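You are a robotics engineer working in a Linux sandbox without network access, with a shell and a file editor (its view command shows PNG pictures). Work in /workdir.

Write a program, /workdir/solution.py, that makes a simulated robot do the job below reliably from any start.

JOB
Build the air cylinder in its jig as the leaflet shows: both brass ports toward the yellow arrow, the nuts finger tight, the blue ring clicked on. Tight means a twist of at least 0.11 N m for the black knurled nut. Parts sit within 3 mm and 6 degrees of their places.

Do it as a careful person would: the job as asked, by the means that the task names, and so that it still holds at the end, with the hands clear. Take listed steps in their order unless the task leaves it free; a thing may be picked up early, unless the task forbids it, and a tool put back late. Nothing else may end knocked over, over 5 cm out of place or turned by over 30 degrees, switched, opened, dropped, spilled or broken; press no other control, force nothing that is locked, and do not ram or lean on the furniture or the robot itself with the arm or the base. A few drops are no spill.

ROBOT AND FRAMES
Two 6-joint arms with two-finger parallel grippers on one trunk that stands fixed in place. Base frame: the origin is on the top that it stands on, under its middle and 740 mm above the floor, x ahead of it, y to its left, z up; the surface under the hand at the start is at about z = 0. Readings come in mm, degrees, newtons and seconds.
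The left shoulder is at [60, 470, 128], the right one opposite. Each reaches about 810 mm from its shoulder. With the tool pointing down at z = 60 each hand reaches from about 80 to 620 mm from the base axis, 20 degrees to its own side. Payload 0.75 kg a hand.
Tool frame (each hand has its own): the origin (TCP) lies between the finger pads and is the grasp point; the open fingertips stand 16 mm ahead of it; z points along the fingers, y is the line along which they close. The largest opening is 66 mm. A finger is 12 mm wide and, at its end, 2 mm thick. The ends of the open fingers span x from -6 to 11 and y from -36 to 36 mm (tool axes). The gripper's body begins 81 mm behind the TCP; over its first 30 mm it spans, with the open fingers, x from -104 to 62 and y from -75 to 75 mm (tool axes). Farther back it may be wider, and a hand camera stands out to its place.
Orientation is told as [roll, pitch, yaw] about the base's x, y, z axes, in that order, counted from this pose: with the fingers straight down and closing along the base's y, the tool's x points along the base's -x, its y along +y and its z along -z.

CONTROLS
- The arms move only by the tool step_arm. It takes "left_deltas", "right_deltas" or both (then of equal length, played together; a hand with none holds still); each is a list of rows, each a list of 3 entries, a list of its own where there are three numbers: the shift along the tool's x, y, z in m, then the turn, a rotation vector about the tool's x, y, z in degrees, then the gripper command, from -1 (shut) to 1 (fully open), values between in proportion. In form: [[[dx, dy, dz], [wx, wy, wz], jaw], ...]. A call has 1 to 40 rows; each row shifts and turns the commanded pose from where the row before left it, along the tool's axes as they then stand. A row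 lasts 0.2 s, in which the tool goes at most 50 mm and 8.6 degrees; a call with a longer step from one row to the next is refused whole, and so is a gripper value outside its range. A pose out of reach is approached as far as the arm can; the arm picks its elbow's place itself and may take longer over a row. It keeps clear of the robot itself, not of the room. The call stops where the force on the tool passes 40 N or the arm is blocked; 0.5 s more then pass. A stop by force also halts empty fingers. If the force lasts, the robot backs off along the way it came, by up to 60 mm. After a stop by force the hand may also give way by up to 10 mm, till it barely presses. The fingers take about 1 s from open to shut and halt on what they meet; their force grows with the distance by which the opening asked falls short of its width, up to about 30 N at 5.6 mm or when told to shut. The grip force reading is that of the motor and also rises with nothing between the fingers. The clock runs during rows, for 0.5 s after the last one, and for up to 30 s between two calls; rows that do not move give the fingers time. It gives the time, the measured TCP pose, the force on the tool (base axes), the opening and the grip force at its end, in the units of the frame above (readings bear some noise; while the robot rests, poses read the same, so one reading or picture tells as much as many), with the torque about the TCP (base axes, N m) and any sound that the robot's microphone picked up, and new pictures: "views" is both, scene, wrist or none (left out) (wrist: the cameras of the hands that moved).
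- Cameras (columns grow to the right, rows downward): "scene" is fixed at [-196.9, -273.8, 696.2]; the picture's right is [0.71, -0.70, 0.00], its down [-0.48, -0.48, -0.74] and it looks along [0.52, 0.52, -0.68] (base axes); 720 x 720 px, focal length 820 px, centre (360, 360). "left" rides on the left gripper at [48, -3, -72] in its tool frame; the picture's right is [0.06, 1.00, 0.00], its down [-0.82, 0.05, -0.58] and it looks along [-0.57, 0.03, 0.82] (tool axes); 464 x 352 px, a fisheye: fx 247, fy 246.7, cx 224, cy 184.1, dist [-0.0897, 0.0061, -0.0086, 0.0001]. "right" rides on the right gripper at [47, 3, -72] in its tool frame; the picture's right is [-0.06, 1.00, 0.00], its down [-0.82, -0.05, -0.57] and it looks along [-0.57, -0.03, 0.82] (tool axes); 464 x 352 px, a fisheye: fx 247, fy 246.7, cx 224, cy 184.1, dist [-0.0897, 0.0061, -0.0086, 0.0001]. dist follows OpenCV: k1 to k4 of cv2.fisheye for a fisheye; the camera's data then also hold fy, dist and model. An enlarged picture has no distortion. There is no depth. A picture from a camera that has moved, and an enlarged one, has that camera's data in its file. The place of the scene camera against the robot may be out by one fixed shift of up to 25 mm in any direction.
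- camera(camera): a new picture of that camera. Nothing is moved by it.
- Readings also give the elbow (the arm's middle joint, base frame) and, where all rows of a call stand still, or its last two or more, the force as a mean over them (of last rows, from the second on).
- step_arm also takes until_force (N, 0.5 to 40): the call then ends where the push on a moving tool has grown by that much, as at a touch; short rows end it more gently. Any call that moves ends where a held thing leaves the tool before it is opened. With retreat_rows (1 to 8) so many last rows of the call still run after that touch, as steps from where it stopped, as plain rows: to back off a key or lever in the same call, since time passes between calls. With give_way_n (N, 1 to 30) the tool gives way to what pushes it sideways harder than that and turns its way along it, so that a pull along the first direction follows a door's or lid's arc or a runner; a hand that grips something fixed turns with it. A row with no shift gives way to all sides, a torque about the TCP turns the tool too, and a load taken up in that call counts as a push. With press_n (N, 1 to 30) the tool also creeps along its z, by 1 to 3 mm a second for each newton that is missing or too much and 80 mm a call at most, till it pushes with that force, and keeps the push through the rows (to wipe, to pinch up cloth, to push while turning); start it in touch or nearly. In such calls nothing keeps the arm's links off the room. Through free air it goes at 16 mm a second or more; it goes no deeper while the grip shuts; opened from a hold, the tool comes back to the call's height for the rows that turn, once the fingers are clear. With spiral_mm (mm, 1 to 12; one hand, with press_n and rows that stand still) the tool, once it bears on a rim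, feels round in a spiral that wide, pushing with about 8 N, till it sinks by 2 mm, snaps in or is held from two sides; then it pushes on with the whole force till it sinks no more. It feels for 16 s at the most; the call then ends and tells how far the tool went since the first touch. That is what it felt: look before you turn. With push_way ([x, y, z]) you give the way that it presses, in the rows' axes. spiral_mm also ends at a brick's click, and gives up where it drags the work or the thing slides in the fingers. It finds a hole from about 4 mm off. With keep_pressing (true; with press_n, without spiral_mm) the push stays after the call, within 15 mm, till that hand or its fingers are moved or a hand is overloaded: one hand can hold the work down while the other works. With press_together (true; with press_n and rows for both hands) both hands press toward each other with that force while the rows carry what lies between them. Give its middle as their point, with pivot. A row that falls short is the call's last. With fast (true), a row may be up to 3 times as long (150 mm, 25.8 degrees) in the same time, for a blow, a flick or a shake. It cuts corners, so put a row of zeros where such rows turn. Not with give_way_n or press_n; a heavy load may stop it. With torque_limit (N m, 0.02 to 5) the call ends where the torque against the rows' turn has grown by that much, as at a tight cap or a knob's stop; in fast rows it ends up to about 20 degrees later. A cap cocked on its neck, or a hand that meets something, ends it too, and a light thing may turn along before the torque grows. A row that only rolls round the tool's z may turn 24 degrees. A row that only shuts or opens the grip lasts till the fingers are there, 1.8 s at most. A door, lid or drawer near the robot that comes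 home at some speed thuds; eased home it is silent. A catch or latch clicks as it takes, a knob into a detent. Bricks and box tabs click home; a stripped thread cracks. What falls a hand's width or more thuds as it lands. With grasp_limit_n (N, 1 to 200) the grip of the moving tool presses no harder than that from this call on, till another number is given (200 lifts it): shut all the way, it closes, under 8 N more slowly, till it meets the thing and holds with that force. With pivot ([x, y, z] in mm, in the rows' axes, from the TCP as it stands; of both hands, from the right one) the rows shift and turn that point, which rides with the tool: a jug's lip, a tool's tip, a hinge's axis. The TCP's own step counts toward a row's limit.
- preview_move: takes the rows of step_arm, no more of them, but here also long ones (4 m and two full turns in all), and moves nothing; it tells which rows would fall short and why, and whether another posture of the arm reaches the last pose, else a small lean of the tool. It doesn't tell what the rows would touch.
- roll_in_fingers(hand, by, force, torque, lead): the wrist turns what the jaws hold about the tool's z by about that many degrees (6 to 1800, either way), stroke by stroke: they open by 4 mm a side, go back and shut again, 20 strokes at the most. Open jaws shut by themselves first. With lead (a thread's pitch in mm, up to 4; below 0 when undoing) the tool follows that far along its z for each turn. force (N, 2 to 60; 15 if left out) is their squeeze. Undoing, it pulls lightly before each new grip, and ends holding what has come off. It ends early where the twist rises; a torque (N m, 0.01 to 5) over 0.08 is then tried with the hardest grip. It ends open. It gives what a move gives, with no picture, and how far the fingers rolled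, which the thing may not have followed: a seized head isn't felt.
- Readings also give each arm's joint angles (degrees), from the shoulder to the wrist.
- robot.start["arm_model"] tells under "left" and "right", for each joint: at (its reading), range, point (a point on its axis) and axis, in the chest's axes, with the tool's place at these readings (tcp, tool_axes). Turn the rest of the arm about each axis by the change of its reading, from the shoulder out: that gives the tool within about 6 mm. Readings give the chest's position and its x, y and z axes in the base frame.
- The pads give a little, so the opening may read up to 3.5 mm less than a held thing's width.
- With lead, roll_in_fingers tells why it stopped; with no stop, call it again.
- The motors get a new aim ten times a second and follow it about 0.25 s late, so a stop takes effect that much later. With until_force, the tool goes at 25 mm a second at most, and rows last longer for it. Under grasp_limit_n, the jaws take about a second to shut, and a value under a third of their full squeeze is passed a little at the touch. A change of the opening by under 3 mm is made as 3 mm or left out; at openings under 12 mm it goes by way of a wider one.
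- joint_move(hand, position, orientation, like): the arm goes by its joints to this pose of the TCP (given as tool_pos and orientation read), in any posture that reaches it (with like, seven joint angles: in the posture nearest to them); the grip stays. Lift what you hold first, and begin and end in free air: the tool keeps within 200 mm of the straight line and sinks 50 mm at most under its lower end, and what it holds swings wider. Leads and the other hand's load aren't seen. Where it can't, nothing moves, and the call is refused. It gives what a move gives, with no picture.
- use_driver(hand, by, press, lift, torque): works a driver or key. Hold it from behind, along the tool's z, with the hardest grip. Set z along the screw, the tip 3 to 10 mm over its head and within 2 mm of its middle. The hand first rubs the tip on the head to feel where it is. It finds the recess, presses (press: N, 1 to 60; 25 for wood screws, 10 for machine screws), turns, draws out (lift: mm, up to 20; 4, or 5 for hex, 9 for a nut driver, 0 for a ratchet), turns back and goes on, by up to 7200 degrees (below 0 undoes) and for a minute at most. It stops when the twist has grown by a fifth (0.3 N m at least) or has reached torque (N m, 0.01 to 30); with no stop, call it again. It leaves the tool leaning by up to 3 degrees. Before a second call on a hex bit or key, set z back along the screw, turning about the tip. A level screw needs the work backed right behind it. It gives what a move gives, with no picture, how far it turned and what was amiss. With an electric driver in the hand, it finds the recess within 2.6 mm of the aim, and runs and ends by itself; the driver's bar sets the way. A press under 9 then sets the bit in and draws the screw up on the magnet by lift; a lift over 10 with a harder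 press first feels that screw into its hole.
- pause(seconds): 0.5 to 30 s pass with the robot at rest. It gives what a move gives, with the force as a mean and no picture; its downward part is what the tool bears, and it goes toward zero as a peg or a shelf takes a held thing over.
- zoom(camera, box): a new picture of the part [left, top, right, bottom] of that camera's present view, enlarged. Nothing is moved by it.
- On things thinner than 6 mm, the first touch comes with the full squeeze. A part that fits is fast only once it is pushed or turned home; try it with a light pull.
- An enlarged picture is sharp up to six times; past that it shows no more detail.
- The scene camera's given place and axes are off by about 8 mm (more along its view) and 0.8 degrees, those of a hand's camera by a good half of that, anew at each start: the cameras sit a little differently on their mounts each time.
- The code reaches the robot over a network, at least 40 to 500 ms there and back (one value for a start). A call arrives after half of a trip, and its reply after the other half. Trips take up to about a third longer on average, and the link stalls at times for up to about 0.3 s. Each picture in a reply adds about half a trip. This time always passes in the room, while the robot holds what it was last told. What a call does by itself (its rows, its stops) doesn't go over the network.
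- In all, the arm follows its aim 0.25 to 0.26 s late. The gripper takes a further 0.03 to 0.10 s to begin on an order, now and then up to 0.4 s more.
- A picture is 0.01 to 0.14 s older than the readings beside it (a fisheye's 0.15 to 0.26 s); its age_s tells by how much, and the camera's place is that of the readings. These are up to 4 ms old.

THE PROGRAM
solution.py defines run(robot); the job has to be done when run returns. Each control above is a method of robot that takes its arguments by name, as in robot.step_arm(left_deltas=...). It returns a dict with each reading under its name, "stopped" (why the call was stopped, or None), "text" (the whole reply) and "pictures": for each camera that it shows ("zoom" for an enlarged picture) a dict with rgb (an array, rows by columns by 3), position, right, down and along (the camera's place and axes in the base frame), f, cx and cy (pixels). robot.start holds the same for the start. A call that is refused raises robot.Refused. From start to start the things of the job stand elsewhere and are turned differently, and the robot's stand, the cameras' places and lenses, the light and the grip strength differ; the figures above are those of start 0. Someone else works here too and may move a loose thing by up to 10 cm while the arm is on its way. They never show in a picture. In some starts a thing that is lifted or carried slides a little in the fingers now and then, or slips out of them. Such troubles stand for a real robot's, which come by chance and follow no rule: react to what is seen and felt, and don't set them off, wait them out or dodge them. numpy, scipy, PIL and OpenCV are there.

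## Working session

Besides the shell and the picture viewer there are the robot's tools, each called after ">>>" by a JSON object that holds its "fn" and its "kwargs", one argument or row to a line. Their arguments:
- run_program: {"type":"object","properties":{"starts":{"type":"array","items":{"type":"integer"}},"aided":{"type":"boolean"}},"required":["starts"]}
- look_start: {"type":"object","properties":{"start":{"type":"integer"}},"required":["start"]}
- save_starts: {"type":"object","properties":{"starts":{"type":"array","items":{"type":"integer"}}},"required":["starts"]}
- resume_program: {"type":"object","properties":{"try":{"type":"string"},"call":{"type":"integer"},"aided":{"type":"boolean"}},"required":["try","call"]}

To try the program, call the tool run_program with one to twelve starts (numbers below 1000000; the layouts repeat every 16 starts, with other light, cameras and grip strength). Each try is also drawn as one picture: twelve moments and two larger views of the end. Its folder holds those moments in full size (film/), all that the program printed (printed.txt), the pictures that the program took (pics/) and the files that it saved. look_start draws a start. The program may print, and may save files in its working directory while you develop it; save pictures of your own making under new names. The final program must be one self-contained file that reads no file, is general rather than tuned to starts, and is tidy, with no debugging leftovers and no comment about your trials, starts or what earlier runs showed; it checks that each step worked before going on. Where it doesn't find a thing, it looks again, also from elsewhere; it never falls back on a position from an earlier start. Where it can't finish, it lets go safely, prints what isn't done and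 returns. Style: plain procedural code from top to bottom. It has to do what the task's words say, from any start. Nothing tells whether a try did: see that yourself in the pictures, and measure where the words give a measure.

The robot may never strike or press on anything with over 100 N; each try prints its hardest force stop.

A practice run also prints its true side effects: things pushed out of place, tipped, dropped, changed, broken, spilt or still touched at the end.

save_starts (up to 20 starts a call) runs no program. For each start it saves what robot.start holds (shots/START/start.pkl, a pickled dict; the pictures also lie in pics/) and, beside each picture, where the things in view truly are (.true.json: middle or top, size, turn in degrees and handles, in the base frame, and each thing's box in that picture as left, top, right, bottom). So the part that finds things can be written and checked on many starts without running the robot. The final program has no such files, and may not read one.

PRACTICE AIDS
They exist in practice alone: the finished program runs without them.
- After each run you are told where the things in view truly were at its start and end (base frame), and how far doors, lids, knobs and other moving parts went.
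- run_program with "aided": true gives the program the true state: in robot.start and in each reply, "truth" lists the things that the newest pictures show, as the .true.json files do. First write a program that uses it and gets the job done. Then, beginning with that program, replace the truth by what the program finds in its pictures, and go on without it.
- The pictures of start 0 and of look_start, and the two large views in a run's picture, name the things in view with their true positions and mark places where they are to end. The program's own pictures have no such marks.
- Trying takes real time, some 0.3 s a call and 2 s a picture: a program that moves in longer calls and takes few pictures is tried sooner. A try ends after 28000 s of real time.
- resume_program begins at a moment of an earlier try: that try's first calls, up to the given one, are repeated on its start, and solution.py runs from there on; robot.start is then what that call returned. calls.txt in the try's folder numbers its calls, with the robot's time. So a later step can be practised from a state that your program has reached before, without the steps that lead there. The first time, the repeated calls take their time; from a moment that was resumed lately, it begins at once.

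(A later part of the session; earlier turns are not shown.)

```bash
cd /workdir && wc -l src/*.py dev/*.py && ls runs | tail -8
```

```text
   182 src/a_base.py
   149 src/b_shapes.py
   224 src/c_vision.py
   120 src/d_motion.py
    30 src/dev_hooks.py
   112 src/e_calibrate.py
   125 src/f_room.py
   197 src/g_survey.py
    87 src/h_plan.py
    73 src/i_handle.py
   104 src/j_build.py
     7 dev/an3.py
    22 dev/armerr.py
    25 dev/armerr2.py
    41 dev/armfit.py
    12 dev/build.py
    25 dev/dims.py
    44 dev/exp1.py
    81 dev/exp2.py
    69 dev/exp3.py
    45 dev/fing.py
    28 dev/fric.py
    25 dev/kin.py
    17 dev/mont.py
    23 dev/off.py
    16 dev/rect.py
    18 dev/t_cal.py
    10 dev/t_col.py
    12 dev/t_col2.py
    25 dev/t_det.py
    10 dev/t_fake.py
    16 dev/t_grip.py
    20 dev/t_plan.py
     6 dev/truth.py
   147 dev/vis0.py
    12 dev/x_grip.py
    10 dev/x_main.py
     7 dev/x_survey.py
    11 dev/x_t.py
  2187 total
009_start6
009_start7
010_start3
011_start19
012_start3
013_start14
013_start2
013_start4
```

```bash
cd /workdir && cat src/a_base.py src/b_shapes.py
```

```text
"""Builds the tie-rod air cylinder in its jig.

Lengths are in mm and angles in radians unless a name or a remark says otherwise. A pose is a
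4 x 4 matrix. A part's frame has its origin in the middle of its foot and its port toward -x.
"""
import itertools
import pickle  #dev
import time  #dev

import cv2
import numpy as np
from scipy.spatial import ConvexHull
from scipy.spatial.transform import Rotation

DEG = np.pi / 180
HANDS = ("left", "right")
CORNERS = ((1, 1), (-1, 1), (-1, -1), (1, -1))
inv = np.linalg.inv
norm = np.linalg.norm


class Trouble(Exception):
    """A step did not work out."""


# ---------------------------------------------------------------- poses

def turn(axis, angle):
    """The pose that turns by angle about the x (0), y (1) or z (2) axis."""
    pose = np.eye(4)
    i, j = (axis + 1) % 3, (axis + 2) % 3
    pose[i, i] = pose[j, j] = np.cos(angle)
    pose[j, i] = np.sin(angle)
    pose[i, j] = -pose[j, i]
    return pose


def at(x=0.0, y=0.0, z=0.0, yaw=0.0):
    pose = turn(2, yaw)
    pose[:3, 3] = x, y, z
    return pose


def nudge(step):
    """The pose given by a shift and a rotation vector."""
    pose = at(*step[:3])
    pose[:3, :3] = cv2.Rodrigues(np.array(step[3:], float))[0]
    return pose


def rotvec(matrix):
    axis = np.array([matrix[2, 1] - matrix[1, 2], matrix[0, 2] - matrix[2, 0], matrix[1, 0] - matrix[0, 1]])
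    size = np.sqrt(axis @ axis) + 1e-15
    return axis * np.arctan2(size, matrix[0, 0] + matrix[1, 1] + matrix[2, 2] - 1) / size


def offset(pose, origin):
    """Shift and rotation vector that lead from origin to pose, along the base's axes."""
    return np.concatenate([pose[:3, 3] - origin[:3, 3], rotvec(pose[:3, :3] @ origin[:3, :3].T)])


def carry(pose, points):
    return np.asarray(points, float) @ pose[:3, :3].T + pose[:3, 3]


def yaw_of(pose):
    return np.arctan2(pose[1, 0], pose[0, 0])


def tilt_of(pose):
    return np.arccos(np.clip(pose[2, 2], -1, 1))


def wrap(angle):
    return (angle + np.pi) % (2 * np.pi) - np.pi


def apart(a, b):
    """The level distance between two poses."""
    return norm(a[:2, 3] - b[:2, 3])


def raised(pose, height):
    return at(z=height) @ pose


DOWN = turn(1, np.pi)


# ---------------------------------------------------------------- arm kinematics

SHOULDER = {"left": np.array([60, 470, 128.1]), "right": np.array([60, -470, 128.1])}
MIRROR = {"left": np.array([-1, 1, 1, -1, 1, -1]), "right": np.ones(6)}
ELBOW_OUT, UPPER_ARM, FOREARM, WRIST_TO_TCP = 59.55, 300.0, 300.0, 199.9
JOINT_LOW = np.array([-170, -95, 22, -120, 15, -170]) * DEG
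JOINT_HIGH = np.array([170, 66, 170, 120, 121, 170]) * DEG

# What the readings miss: joint offsets, the shoulder's place and lean, the sag of three joints
# and the camera's seat on the gripper. FLAW_SIZE is how large each usually is.
FLAW_SIZE = np.r_[np.array([1, 1, 1, 2.5, 2.5, 2.5]) * DEG, 8, 8, 8, np.array([.3, .3, .5, .5, .3]) * DEG,
                  4, 4, 4, np.full(3, .4 * DEG)]
USUAL_SAG = np.array([-.7, -.35, 0]) * DEG

ARM = {}    # for each hand: joints, commanded pose, jaws, calibration and load


def forward(hand, q):
    return (at(*SHOULDER[hand], q[0]) @ turn(1, q[1]) @ at(ELBOW_OUT, 0, UPPER_ARM) @ turn(1, q[2])
            @ at(0, 0, FOREARM, q[3]) @ turn(1, q[4]) @ at(0, 0, WRIST_TO_TCP, q[5]))


def inverse(hand, pose):
    """The elbow-up joints for a pose as it would be read, or None if it is too far."""
    wrist = pose[:3, 3] - WRIST_TO_TCP * pose[:3, 2] - SHOULDER[hand]
    upper, crook = np.hypot(ELBOW_OUT, UPPER_ARM), np.arctan2(ELBOW_OUT, UPPER_ARM)
    cosine = (wrist @ wrist - upper ** 2 - FOREARM ** 2) / (2 * upper * FOREARM)
    if abs(cosine) > 1:
        return None
    bend = np.arccos(cosine)
    waist = np.arctan2(wrist[1], wrist[0])
    shoulder = (np.arctan2(np.hypot(*wrist[:2]), wrist[2]) - crook
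                - np.arctan2(FOREARM * np.sin(bend), upper + FOREARM * cosine))
    rest = (turn(2, waist) @ turn(1, shoulder + bend + crook))[:3, :3].T @ pose[:3, :3]
    return np.array([waist, shoulder, bend + crook, np.arctan2(rest[1, 2], rest[0, 2]),
                     np.arccos(np.clip(rest[2, 2], -1, 1)), np.arctan2(rest[2, 1], -rest[2, 0])])


def joint_error(q, flaws):
    """How far the joints truly stand from their readings q."""
    fore, tool = np.sin(q[1] + q[2]), np.sin(q[1] + q[2] + q[4])
    weight = np.array([.6 * np.sin(q[1] + .2) + .4 * fore + .1 * tool - .7, fore + .25 * tool - 1, tool])
    error = flaws[:6].copy()
    error[[1, 2, 4]] += (flaws[11:14] + USUAL_SAG) * weight
    return error


def stand_error(hand, flaws):
    return nudge([*(SHOULDER[hand] + flaws[6:9]), *flaws[9:11], 0]) @ at(*-SHOULDER[hand])


def true_pose(hand, q, flaws=None):
    """Where the tool truly is when the joints read q."""
    flaws = ARM[hand]["flaws"] if flaws is None else flaws
    return stand_error(hand, flaws) @ forward(hand, q + joint_error(q, flaws))


def joints_for(hand, pose):
    """The joint readings at which the tool truly is at pose, or None if it is out of reach."""
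    flaws = ARM[hand]["flaws"]
    q = bent = inverse(hand, inv(stand_error(hand, flaws)) @ pose)
    if bent is None:
        return None
    for _ in range(3):
        q = bent - joint_error(q, flaws)
    return q if (q > JOINT_LOW).all() and (q < JOINT_HIGH).all() else None


def camera_seat(hand, flaws=None):
    """The pose of a hand's camera in its tool frame."""
    flaws = ARM[hand]["flaws"] if flaws is None else flaws
    return at(*flaws[14:17]) @ ARM[hand]["seat"] @ nudge([0, 0, 0, *flaws[17:20]])


def tool_pose(hand):
    return true_pose(hand, ARM[hand]["q"])


def read_pose(reply, hand):
    pose = at(*reply[hand + "_tool_pos"])
    pose[:3, :3] = Rotation.from_euler("xyz", reply[hand + "_orientation"], degrees=True).as_matrix()
    return pose @ DOWN


def read_joints(reply, hand):
    """The joint angles, sharpened with the reading of the tool's pose."""
    q = np.delete(reply[hand + "_joint angles"], 2) * MIRROR[hand] * DEG
    pose = forward(hand, q)
    slopes = np.array([offset(forward(hand, q + 1e-5 * unit), pose) / 1e-5 for unit in np.eye(6)]).T
    trust = 1 / np.r_[np.full(3, .12), np.full(3, .045 * DEG)]
    rows = np.vstack([slopes * trust[:, None], np.eye(6) / (.04 * DEG)])
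    misses = np.r_[offset(read_pose(reply, hand), pose) * trust, np.zeros(6)]
    return q + np.linalg.lstsq(rows, misses, rcond=None)[0]
# ---------------------------------------------------------------- shapes
# A shape has edges (rows of a point and its tangent), upright tubes whose outline depends on the
# view (x, y, radius, foot, top), and solids that hide what lies behind them: convex blocks (rows
# of planes) and upright rounds (x, y, bore radius, radius, foot, top).

ROD_OUT, ROD_TOP = 22.0, 120.0
PLATE_TOP, CAP_THICK, SPIGOT, BARREL_LONG, PISTON_LONG = 9.3, 24.0, 5.0, 64.0, 123.0
NUT_TALL = 16.0


def line(start, end, count):
    start, way = np.array(start, float), np.subtract(end, start, dtype=float)
    return np.c_[start + (np.arange(count)[:, None] + .5) / count * way, np.tile(way / norm(way), (count, 1))]


def circle(radius, z, count, x=0.0, y=0.0):
    angle = (np.arange(count) + .5) * 2 * np.pi / count
    cos, sin = np.cos(angle), np.sin(angle)
    return np.c_[x + radius * cos, y + radius * sin, np.full(count, z), -sin, cos, np.zeros(count)]


def outline(corners, count):
    return np.vstack([line(a, b, count) for a, b in zip(corners, corners[1:] + corners[:1])])


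def moved(pose, edges):
    return np.c_[carry(pose, edges[:, :3]), edges[:, 3:] @ pose[:3, :3].T]


def fourfold(*edges):
    return np.vstack([moved(turn(2, k * np.pi / 2), np.vstack(edges)) for k in range(4)])


def hull(points):
    return np.unique(ConvexHull(points).equations.round(6), axis=0)


def box(xs, ys, zs):
    return hull(list(itertools.product(xs, ys, zs)))


def shape(edges, tubes=(), blocks=(), rounds=()):
    return {"edges": np.vstack(edges), "tubes": list(tubes), "blocks": list(blocks), "rounds": list(rounds)}


def cap_outline(z):
    return fourfold(line([28.9, -22, z], [28.9, 22, z], 16), circle(6.9, z, 16, 22, 22)[:4])


def cap_block(foot):
    rim = fourfold(circle(7, 0, 8, 22, 22)[:2], line([29, -44, 0], [29, 44, 0], 2))[:, :2]
    return hull([[x, y, z] for x, y in rim for z in (foot, foot + CAP_THICK)])


def finger_shape(gap):
    edges, blocks = [], []
    for side in (1, -1):
        def point(x, y, z):
            return [x, side * (gap / 2 + y - .1), z]
        edges += [line(point(9.57, 0, 16), point(-.44, 0, 16), 10),
                  line(point(-.44, 0, 16), point(-10.76, 2.86, -14), 20),
                  line(point(9.57, 1.62, 16), point(13.3, 11, -4), 20)]
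        blocks.append(hull([point(x, y, 17) for x in (-1.5, 10.5) for y in (0, 3)]
                           + [point(x, y, -64) for x in (-29, 27) for y in (3, 44)]))
    return shape(edges, blocks=blocks)


RODS = [(a * ROD_OUT, b * ROD_OUT) for a, b in CORNERS]
BOLTS = [(a * 45.42, b * 49.45) for a, b in CORNERS]
SHAPES = {
    "jig": shape(
        [outline([[56 * a, 60 * b, PLATE_TOP] for a, b in CORNERS], 24),
         outline([[-40.15, 0, PLATE_TOP], [-54.6, 12.45, PLATE_TOP], [-54.6, -12.45, PLATE_TOP]], 8),
         fourfold(outline([[35.37 + 3.63 * a, 16.28 * b, 17.1] for a, b in CORNERS], 6),
                  line([29.75, -16, 14.9], [29.75, 16, 14.9], 6)),
         *[circle(8.85, 10.9, 18, x, y) for x, y in BOLTS]],
        blocks=[box((-56, 56), (-60, 60), (0, PLATE_TOP))],
        rounds=[(x, y, 0, 6.5, 0, 16.5) for x, y in BOLTS]),
    "end cap": shape(
        [cap_outline(23.6), cap_outline(0), circle(17.8, 29, 36), circle(19.7, 27, 36),
         *[circle(2.05, ROD_TOP, 8, x, y) for x, y in RODS]],
        tubes=[(x, y, 2.92, CAP_THICK, ROD_TOP - 3) for x, y in RODS],
        blocks=[cap_block(0)],
        rounds=[(0, 0, 0, 19.7, 0, 27)] + [(x, y, 0, 3, 0, ROD_TOP - 1.5) for x, y in RODS]),
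    "barrel": shape(
        [circle(22.9, BARREL_LONG - .2, 48), circle(20.4, BARREL_LONG - .2, 48), circle(23, 0, 36)],
        tubes=[(0, 0, 23, 0, BARREL_LONG)],
        rounds=[(0, 0, 20.2, 23, 0, BARREL_LONG)]),
    "piston": shape(
        [circle(18.9, 16.8, 36), circle(7.98, 16.8, 14), circle(4.9, PISTON_LONG, 16),
         *[circle(19.65, z, 24) for z in (2, 4.6, 11.1, 13.7)]],
        tubes=[(0, 0, 19.65, 1, 16), (0, 0, 7.98, 17, 96), (0, 0, 5.5, 109, PISTON_LONG - 2)],
        rounds=[(0, 0, 0, 19.65, 0, 16), (0, 0, 0, 8, 0, 101), (0, 0, 0, 5.5, 0, PISTON_LONG - 1)]),
    "front cap": shape(
        [cap_outline(28.8), cap_outline(SPIGOT), circle(13.8, 32, 28), circle(8.45, 32, 22),
         *[circle(3.46, 29, 12, x, y) for x, y in RODS]],
        blocks=[cap_block(SPIGOT)],
        rounds=[(0, 0, 0, 13.8, 0, 32)]),
    "ring": shape(
        [circle(13, 0, 30), circle(13, 7.8, 30), circle(8.2, 10.4, 26), circle(8.2, 0, 20)],
        tubes=[(0, 0, 13, 0, 7.8)],
        rounds=[(0, 0, 8.2, 13, 0, 7.8), (0, 0, 8.2, 9.5, 0, 10.2)]),
    "nut": shape(
        [circle(7.9, 15.8, 28), circle(7.9, 3.4, 28), circle(6.5, 0, 20), circle(3.35, NUT_TALL, 16)],
        tubes=[(0, 0, 7.9, 3.4, NUT_TALL)],
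        rounds=[(0, 0, 0, 7.9, 3.4, NUT_TALL), (0, 0, 0, 6.5, 0, NUT_TALL)]),
}


def hidden(points, eye, solid):
    """Which points a shape hides from the eye; all are given in the shape's frame."""
    skin = .35
    ray = eye - points
    ray /= norm(ray, axis=1)[:, None]
    ray[np.abs(ray) < 1e-9] = 1e-9
    hit = np.zeros(len(points), bool)
    for planes in solid["blocks"]:
        closing = ray @ planes[:, :3].T + 1e-12
        reach = -(points @ planes[:, :3].T + planes[:, 3] + skin) / closing
        hit |= np.where(closing < 0, reach, 0).max(1).clip(0) < np.where(closing > 0, reach, np.inf).min(1)
    level = (ray[:, :2] ** 2).sum(1)
    for x, y, bore, radius, foot, top in solid["rounds"]:
        ends = (np.array([[foot + skin], [top - skin]]) - points[:, 2]) / ray[:, 2]
        beside = points[:, :2] - [x, y]
        nearest = -(beside * ray[:, :2]).sum(1) / level
        miss = (beside ** 2).sum(1) / level - nearest ** 2
        half = np.sqrt(((radius - skin) ** 2 / level - miss).clip(0))
        enter, leave = np.maximum(ends.min(0), nearest - half).clip(0), np.minimum(ends.max(0), nearest + half)
        inner = np.sqrt(((bore + skin) ** 2 / level - miss).clip(0)) if bore else -np.inf
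        hit |= (enter < leave) & ((enter < nearest - inner) | (leave > nearest + inner))
    return hit


def seen_edges(solid, pose, eye, others=()):
    """The edges of a shape, in its frame, that the eye can see past the other (shape, pose) pairs."""
    local = carry(inv(pose), eye)
    edges = [solid["edges"]]
    for x, y, radius, foot, top in solid["tubes"]:
        toward = np.arctan2(local[1] - y, local[0] - x)
        half = np.arccos(min(1, radius / (np.hypot(local[0] - x, local[1] - y) + 1e-9)))
        for angle in (toward + half, toward - half):
            side = [x + radius * np.cos(angle), y + radius * np.sin(angle)]
            edges.append(line(side + [foot], side + [top], int(3 + (top - foot) / 6)))
    edges = np.vstack(edges)
    edges = edges[~hidden(edges[:, :3], local, solid)]
    for other, place in others:
        back = inv(place)
        edges = edges[~hidden(carry(back @ pose, edges[:, :3]), carry(back, eye), other)]
    return edges
```

```bash
cd /workdir && cat src/c_vision.py src/d_motion.py
```

```text
# ---------------------------------------------------------------- pictures

def camera_pose(data):
    pose = at(*data["position"])
    pose[:3, :3] = Rotation.from_matrix(np.array([data["right"], data["down"], data["along"]]).T).as_matrix()
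    return pose


def enlarge(robot, hand, left, top, right, bottom):
    """An enlarged picture of a part of a hand camera's view, with the arm's state at that time."""
    lens = ARM[hand]["lens"]
    height, width = lens["rgb"].shape[:2]
    left, top = int(np.clip(left, 0, width - 24)), int(np.clip(top, 0, height - 24))
    window = [left, top, int(np.clip(right, left + 24, width)), int(np.clip(bottom, top + 24, height))]
    data = robot.zoom(camera=hand, box=window)["pictures"]["zoom"]
    picture = {"hand": hand, "q": ARM[hand]["q"], "gap": ARM[hand]["gap"], "rgb": np.asarray(data["rgb"]),
               "f": data["f"], "centre": np.array([data["cx"], data["cy"]]) - .5}
    SHOTS.append({k: v for k, v in picture.items()} | {"t": DEV.get("t"), "flaws": ARM[hand]["flaws"], "tag": DEV.get("tag")})  #dev
    picture["id"] = len(SHOTS) - 1  #dev
    picture["log"] = cv2.GaussianBlur(np.log(picture["rgb"].astype(np.float32) + 20), (0, 0), .7)
    return locate(picture)


def locate(picture):
    """Works out the places of a picture's camera and fingers with the present calibration."""
    tool = true_pose(picture["hand"], picture["q"])
    picture["camera"] = tool @ camera_seat(picture["hand"])
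    picture["eye"] = picture["camera"][:3, 3]
    picture["tool"] = tool
    picture["fingers"] = (finger_shape(picture["gap"]), tool)
    return picture


def photograph(robot, hand, points):
    """An enlarged picture that just holds these points."""
    lens = ARM[hand]["lens"]
    local = carry(inv(tool_pose(hand) @ camera_seat(hand)), points)
    flat = (local[:, :2] / local[:, 2:].clip(1)).clip(-1.3, 1.3)
    middle, half = (flat.min(0) + flat.max(0)) / 2, max(np.ptp(flat, axis=0).max() / 2, .155)
    matrix = np.array([[lens["f"], 0, lens["cx"]], [0, lens["fy"], lens["cy"]], [0, 0, 1]])
    cross = middle + half * np.array([[[-1, 0], [0, -1], [1, 0], [0, 1]]])
    pixels = cv2.fisheye.distortPoints(cross, matrix, np.array(lens["dist"], float))[0]
    window = np.array([pixels[0, 0], pixels[1, 1], pixels[2, 0], pixels[3, 1]])
    for _ in range(4):
        corners = np.array([[[window[i], window[j]] for i in (0, 2) for j in (1, 3)]])
        shown = cv2.fisheye.undistortPoints(corners, matrix, np.array(lens["dist"], float))[0]
        excess = np.r_[shown.min(0) - middle + half, shown.max(0) - middle - half].clip(-.3, .3)
        window -= .4 * lens["f"] * np.r_[excess[:2].clip(max=0), excess[2:].clip(min=0)] / (1 + middle @ middle)
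    return enlarge(robot, hand, *window)


def around(pose, radius, foot, top):
    """Points that enclose an upright round."""
    return carry(pose, np.vstack([circle(radius, z, 8)[:, :3] for z in (foot, top)]))


def project(picture, points):
    local = (points - picture["eye"]) @ picture["camera"][:3, :3]
    return local[..., :2] / local[..., 2:].clip(1) * picture["f"] + picture["centre"]


def inside(picture, pixels, border=3):
    return ((pixels > border) & (pixels < np.array(picture["rgb"].shape[1::-1]) - 1 - border)).all(-1)


def sample(image, pixels):
    """An image's values at a table of pixels."""
    return cv2.remap(image, pixels.astype(np.float32), None, cv2.INTER_LINEAR, borderMode=cv2.BORDER_REPLICATE)


def log_colours(rgb):
    """Each pixel's brightness, and its red and blue against its green, as logarithms."""
    red, green, blue = np.log(cv2.GaussianBlur(np.asarray(rgb, np.float32), (0, 0), 1) + 4).transpose(2, 0, 1)
    return green, red - green, blue - green


def top_tint(rgb):
    """The red and blue of the green top as this camera shows it."""
    light, red, blue = log_colours(rgb)
    likely = (red + blue < -.2) & (red < 0) & (blue < 0) & (light > 3.6)
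    return np.median(red[likely]), np.median(blue[likely])


def colours(picture):
    """Masks of the top's green and of blue, yellow and dark things in a picture."""
    if "colours" not in picture:
        light, red, blue = log_colours(picture["rgb"])
        red, blue = red - ARM[picture["hand"]]["tint"][0], blue - ARM[picture["hand"]]["tint"][1]
        green = (np.abs(red + blue) < .19) & (np.abs(red - blue) < .19)
        light = light - (np.median(light[green]) if green.mean() > .1 else 4.6)
        picture["colours"] = {
            "green": green & (light > -1.3) & (light < .55),
            "bare": green & (np.abs(light) < .55),
            "blue": (blue > .3) & (blue - red > .36),
            "yellow": (red - blue > .45) & (red > .25) & (light > -.9),
            "dark": (light < -.1) & (np.abs(red - blue) < .22) & (red + blue > .15) | (light < -1.3)}
    return picture["colours"]


def shows(picture, colour, points):
    """For each point, whether the picture has that colour there."""
    pixels = project(picture, np.asarray(points, float))
    within = inside(picture, pixels)
    index = np.where(within[..., None], pixels, 0).round().astype(int)
    return colours(picture)[colour][index[..., 1], index[..., 0]] & within


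def in_view(picture, points, others=()):
    """For each point, whether it is in the picture and not behind the fingers or the other shapes."""
    seen = inside(picture, project(picture, points))
    for solid, pose in (picture["fingers"], *others):
        back = inv(pose)
        seen[seen] = ~hidden(carry(back, points[seen]), carry(back, picture["eye"]), solid)
    return seen


# ---------------------------------------------------------------- fitting shapes to pictures

def edge_normals(picture, edges):
    """Where edges fall in a picture, and which way is across them."""
    pixels = project(picture, edges[:, :3])
    along = project(picture, edges[:, :3] + .05 * edges[:, 3:]) - pixels
    return pixels, along[:, ::-1] * [1, -1] / (norm(along, axis=1)[:, None] + 1e-9)


def nearest_edges(picture, pixels, normals, reach):
    """How far along each normal the likeliest edge of the picture lies, and how clear it is."""
    steps = np.arange(-reach - 1, reach + 1.01, .5)
    ladder = pixels[:, None] + steps[:, None] * normals[:, None]
    aside = normals[:, None, ::-1] * [1, -1]
    profile = sum(sample(picture["log"], ladder + k * aside) for k in (-1.5, 0, 1.5)) / 3
    slope = norm(profile[:, 2:] - profile[:, :-2], axis=2)
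    before, peak, after, steps = slope[:, :-2], slope[:, 1:-1], slope[:, 2:], steps[2:-2]
    merit = ((peak >= before) & (peak > after) & (peak > .04)) * np.sqrt(peak) * np.exp(-1.2 * (steps / reach) ** 2)
    best = np.arange(len(pixels)), merit.argmax(1)
    fine = .25 * (before[best] - after[best]) / np.minimum(before[best] - 2 * peak[best] + after[best], -1e-9)
    return steps[best[1]] + fine.clip(-.5, .5), np.minimum(peak[best] / .15, 1) * (merit[best] > 0)


def fit(solid, pose, pictures, doubt, others=(), reach=2.5, pivot=np.eye(4)):
    """Moves a shape from pose till its edges lie on those of the pictures.

    doubt is how far the pose may be off, along and about the axes of pivot (a pose in the shape's
    frame); reach is how far an edge is sought at first. Gives the pose, the share of the edges in
    view that were found, and the pose's covariance.
    """
    first, doubt, back = pose, np.maximum(doubt, 1e-6), inv(pivot)
    for span in np.geomspace(reach, .25, 10):
        weights = np.diag(1 / doubt ** 2)
        pull = -weights @ offset(inv(first @ pivot) @ pose @ pivot, np.eye(4))
        found = []
        for picture in pictures:
            edges = seen_edges(solid, pose, picture["eye"], (picture["fingers"], *others))
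            edges = edges[inside(picture, project(picture, carry(pose, edges[:, :3])))]
            if len(edges) < 6:
                continue
            pixels, normals = edge_normals(picture, moved(pose, edges))
            scale = picture["f"] / np.median(carry(inv(picture["camera"]) @ pose, edges[:, :3])[:, 2])
            width = max(2.0, round(span * scale))
            miss, clear = nearest_edges(picture, pixels, normals, width)
            nudged = [carry(pose @ pivot @ nudge(1e-4 * unit) @ back, edges[:, :3]) for unit in np.eye(6)]
            slopes = ((project(picture, np.array(nudged)) - pixels) * normals).sum(2).T / 1e-4
            trust = clear / (1 + (miss / (.4 * width)) ** 2) / width ** 2
            weights += slopes.T @ (slopes * trust[:, None])
            pull += slopes.T @ (trust * miss)
            found += list((clear > 0) & (np.abs(miss) < max(1, .25 * scale)))
            picture["marks"] = (pixels, (clear > 0) & (np.abs(miss) < max(1, .25 * scale)))  #dev
        pose = pose @ pivot @ nudge(np.linalg.solve(weights, pull)) @ back
    dev_marks(pictures)  #dev
    return pose, sum(found) / max(len(found), 25), inv(weights)


def doubts(level, height, tilt, yaw):
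    """A pose's doubt from sizes in mm and degrees."""
    return np.array([level, level, height, tilt * DEG, tilt * DEG, yaw * DEG])


def edge_maps(picture, blur):
    """For eight directions, how much like an edge across that direction each pixel looks."""
    if ("edges", blur) not in picture:
        soft = cv2.GaussianBlur(picture["log"], (0, 0), blur)
        dx, dy = cv2.Sobel(soft, -1, 1, 0, scale=blur / 8), cv2.Sobel(soft, -1, 0, 1, scale=blur / 8)
        xx, xy, yy = (cv2.transform(product, np.ones((1, 3))) for product in (dx * dx, dx * dy, dy * dy))
        slopes = np.array([np.sqrt(np.abs(xx * c * c + 2 * xy * c * s + yy * s * s))
                           for c, s in circle(1, 0, 16)[:8, :2].astype(np.float32)])
        maps = (slopes - np.roll(slopes, 4, axis=0)) / (slopes.max(0) + .04)
        picture["edges", blur] = np.pad(maps[:, 1:-1, 1:-1], ((0, 0), (1, 1), (1, 1))).astype(np.float16)
    return picture["edges", blur]


def likeness(solid, pose, shifts, picture, step, others=()):
    """For each shift of pose (step mm apart), how well a shape's edges match and how many are in view."""
    middle = at(*shifts.mean(0)) @ pose
    edges = seen_edges(solid, middle, picture["eye"], (picture["fingers"], *others))
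    if len(edges) < 12:
        return np.zeros(len(shifts)), np.zeros(len(shifts))
    normals = edge_normals(picture, moved(middle, edges))[1]
    facing = np.floor(np.arctan2(normals[:, 1], normals[:, 0]) / np.pi * 8).astype(np.int32) % 8
    scale = picture["f"] / norm(middle[:3, 3] - picture["eye"])
    maps = edge_maps(picture, float(np.clip(round(.4 * step * scale), 1, 5)))
    local = carry(inv(picture["camera"]) @ pose, edges[:, :3]).astype(np.float32)
    aside = (shifts @ picture["camera"][:3, :3]).astype(np.float32)
    x, y, z = (aside[:, [k]] + local[:, k] for k in range(3))
    zoom, (height, width) = np.float32(picture["f"]) / z.clip(1), maps.shape[1:]
    column = (x * zoom + np.float32(picture["centre"][0] + .5)).clip(0, width - 1).astype(np.int32)
    row = (y * zoom + np.float32(picture["centre"][1] + .5)).clip(0, height - 1).astype(np.int32)
    merits = maps.take((facing * height + row) * width + column)
    return merits.sum(1, dtype=np.float32), np.count_nonzero(merits, axis=1)


def grid(*axes):
    return np.array(np.meshgrid(*axes, indexing="ij"), float).reshape(len(axes), -1).T


def seek(solid, pose, picture, level, height=0.0, yaws=(0,), others=()):
    """The pose within so many mm, and turned by one of yaws (degrees), that looks most like the picture."""
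    step = max(level / 8, .6)
    across = np.arange(-level, level + .01, step)
    shifts = grid(across, across, np.linspace(-height, height, 2 * int(np.ceil(height / step / 3)) + 1))
    turned = [pose @ turn(2, yaw * DEG) for yaw in yaws]
    total, count = np.swapaxes([likeness(solid, start, shifts, picture, step, others) for start in turned], 0, 1)
    merits = total / np.maximum(count, .6 * count.max() + 1)
    which, where = np.unravel_index(merits.argmax(), merits.shape)
    return at(*shifts[where]) @ turned[which]
# ---------------------------------------------------------------- moving the arms
# Each joint sticks until its command leads it by about SLACK. Commands are therefore worked out
# joint by joint: a moving joint is led by its slack, and a brief shiver centres it.

SLACK = np.array([.27, .7, .6, .32, .27, .27]) * DEG
SHIVER = (1.2, -1.2, 1.2, -1.2, 1, -1, .6, 0)
WIDEST = 66.0


def take_readings(reply, anew=()):
    """Notes a reply's readings; the hands in anew are now commanded to where they stand."""
    DEV["t"] = reply["time"]  #dev
    DEV["reply"] = reply  #dev
    for hand in HANDS:
        arm = ARM[hand]
        arm["q"], arm["gap"] = read_joints(reply, hand), reply[hand + "_finger_gap"]
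        arm["force"] = np.array(reply[hand + "_contact_force"])
        if hand in anew:
            arm["command"] = forward(hand, arm["q"])


def wake(robot):
    DEV["live"] = hasattr(robot, "zoom")  #dev
    for hand in HANDS:
        lens = robot.start["pictures"][hand]
        seat = inv(read_pose(robot.start, hand)) @ camera_pose(lens)
        seat[:3, 3] = 47.5, -3 if hand == "left" else 3, -72
        ARM[hand] = {"seat": seat, "flaws": np.zeros(len(FLAW_SIZE)), "jaw": 1.0, "held": None,
                     "bias": np.zeros(6), "lead": np.zeros(6), "lens": lens, "tint": top_tint(lens["rgb"])}
    take_readings(robot.start, HANDS)


def command(robot, hand, poses, **options):
    """Plays commanded poses, one a row, and gives the reply."""
    arm, rows = ARM[hand], []
    for pose in poses:
        step = offset(inv(arm["command"]) @ pose, np.eye(4))
        parts = int(max(norm(step[:3]) / 48, norm(step[3:]) / (8.4 * DEG))) + 1
        for k in range(parts):
            shift = nudge(step * k / parts)[:3, :3].T @ step[:3] / parts
            rows.append([(shift / 1000).tolist(), (step[3:] / parts / DEG).tolist(), arm["jaw"]])
        arm["command"] = pose
    for first in range(0, len(rows), 40):
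        reply = robot.step_arm(**{hand + "_deltas": rows[first:first + 40]}, **options)
        take_readings(reply, [hand] if reply["stopped"] or "press_n" in options else [])
        dev_call(hand, reply, options)  #dev
        if reply["stopped"]:
            break
    return reply


def way_to(hand, goal, pace, first=None):
    """Joint angles on the straight way to a true pose, pace mm or a like turn apart."""
    first, last = ARM[hand]["q"] if first is None else first, joints_for(hand, goal)
    if last is None:
        raise Trouble(f"the {hand} hand cannot reach that far")
    start, end = true_pose(hand, first)[:3, 3], goal[:3, 3]
    spin = (last - first)[5] - (last - first)[0]
    count = int(max(norm(end - start) / pace, np.abs(np.r_[last - first, spin]).max() / (8 * DEG))) + 1
    joints = []
    for share in np.arange(1, count) / count:
        plain = first + share * (last - first)
        pose = true_pose(hand, plain)
        pose[:3, 3] = start + share * (end - start)
        q = joints_for(hand, pose)
        joints.append(plain if q is None else q)
    return joints + [last]


def follow(robot, hand, joints, shiver=False, **options):
    """Leads the arm through a list of joint angles and gives the reply."""
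    arm, poses = ARM[hand], []
    last, lead = arm["q"], arm["lead"]
    for q in joints:
        lead = (lead + (q - last) / (.25 * DEG)).clip(-1, 1)
        poses.append(forward(hand, q + arm["bias"] + lead * SLACK))
        last = q
    if shiver:
        poses += [forward(hand, last + arm["bias"] + k * SLACK) for k in SHIVER]
    arm["lead"] = lead * (not shiver)
    return command(robot, hand, poses, **options)


def glide(robot, hand, goal, pace=12.0, shiver=False, **options):
    """Moves the tool straight to a true pose and gives the reply."""
    return follow(robot, hand, way_to(hand, goal, pace), shiver, **options)


def freely(reply):
    """Makes sure that a move through free air came to its end."""
    if reply["stopped"]:
        raise Trouble("a move was stopped: " + reply["stopped"])


def settle(robot, hand, goal, level, height=1.5, tip=(0, 0, 16), tries=7):
    """Corrects the command till the point tip of the tool is that near its goal; gives the level miss."""
    arm, wanted = ARM[hand], joints_for(hand, goal)
    if wanted is None:
        raise Trouble(f"the {hand} hand cannot reach that far")
    for attempt in range(tries + 1):
        miss = carry(tool_pose(hand), tip) - carry(goal, tip)
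        lean = norm(offset(tool_pose(hand), goal)[3:])
        ease = 1 + .08 * attempt
        if attempt == tries or (norm(miss[:2]) < level * ease and abs(miss[2]) < height * ease and lean < DEG):
            dev_print("   settle", hand, attempt, miss.round(2), round(lean / DEG, 2))  #dev
            return norm(miss[:2])
        freely(follow(robot, hand, [wanted], shiver=True) if arm["lead"].any() and not attempt
               else centre(robot, hand, wanted, 1 if attempt < 2 else .6))


def centre(robot, hand, wanted, gain):
    ARM[hand]["bias"] = (ARM[hand]["bias"] + gain * (wanted - ARM[hand]["q"])).clip(-4 * DEG, 4 * DEG)
    return command(robot, hand, [forward(hand, wanted + ARM[hand]["bias"] + k * SLACK) for k in SHIVER])


def set_jaws(robot, hand, gap, **options):
    """Opens or shuts the fingers to a gap and gives the gap that they came to."""
    ARM[hand]["jaw"] = float(np.clip(2 * gap / WIDEST - 1, -1, 1))
    command(robot, hand, [ARM[hand]["command"]] * 2, **options)
    return ARM[hand]["gap"]
```

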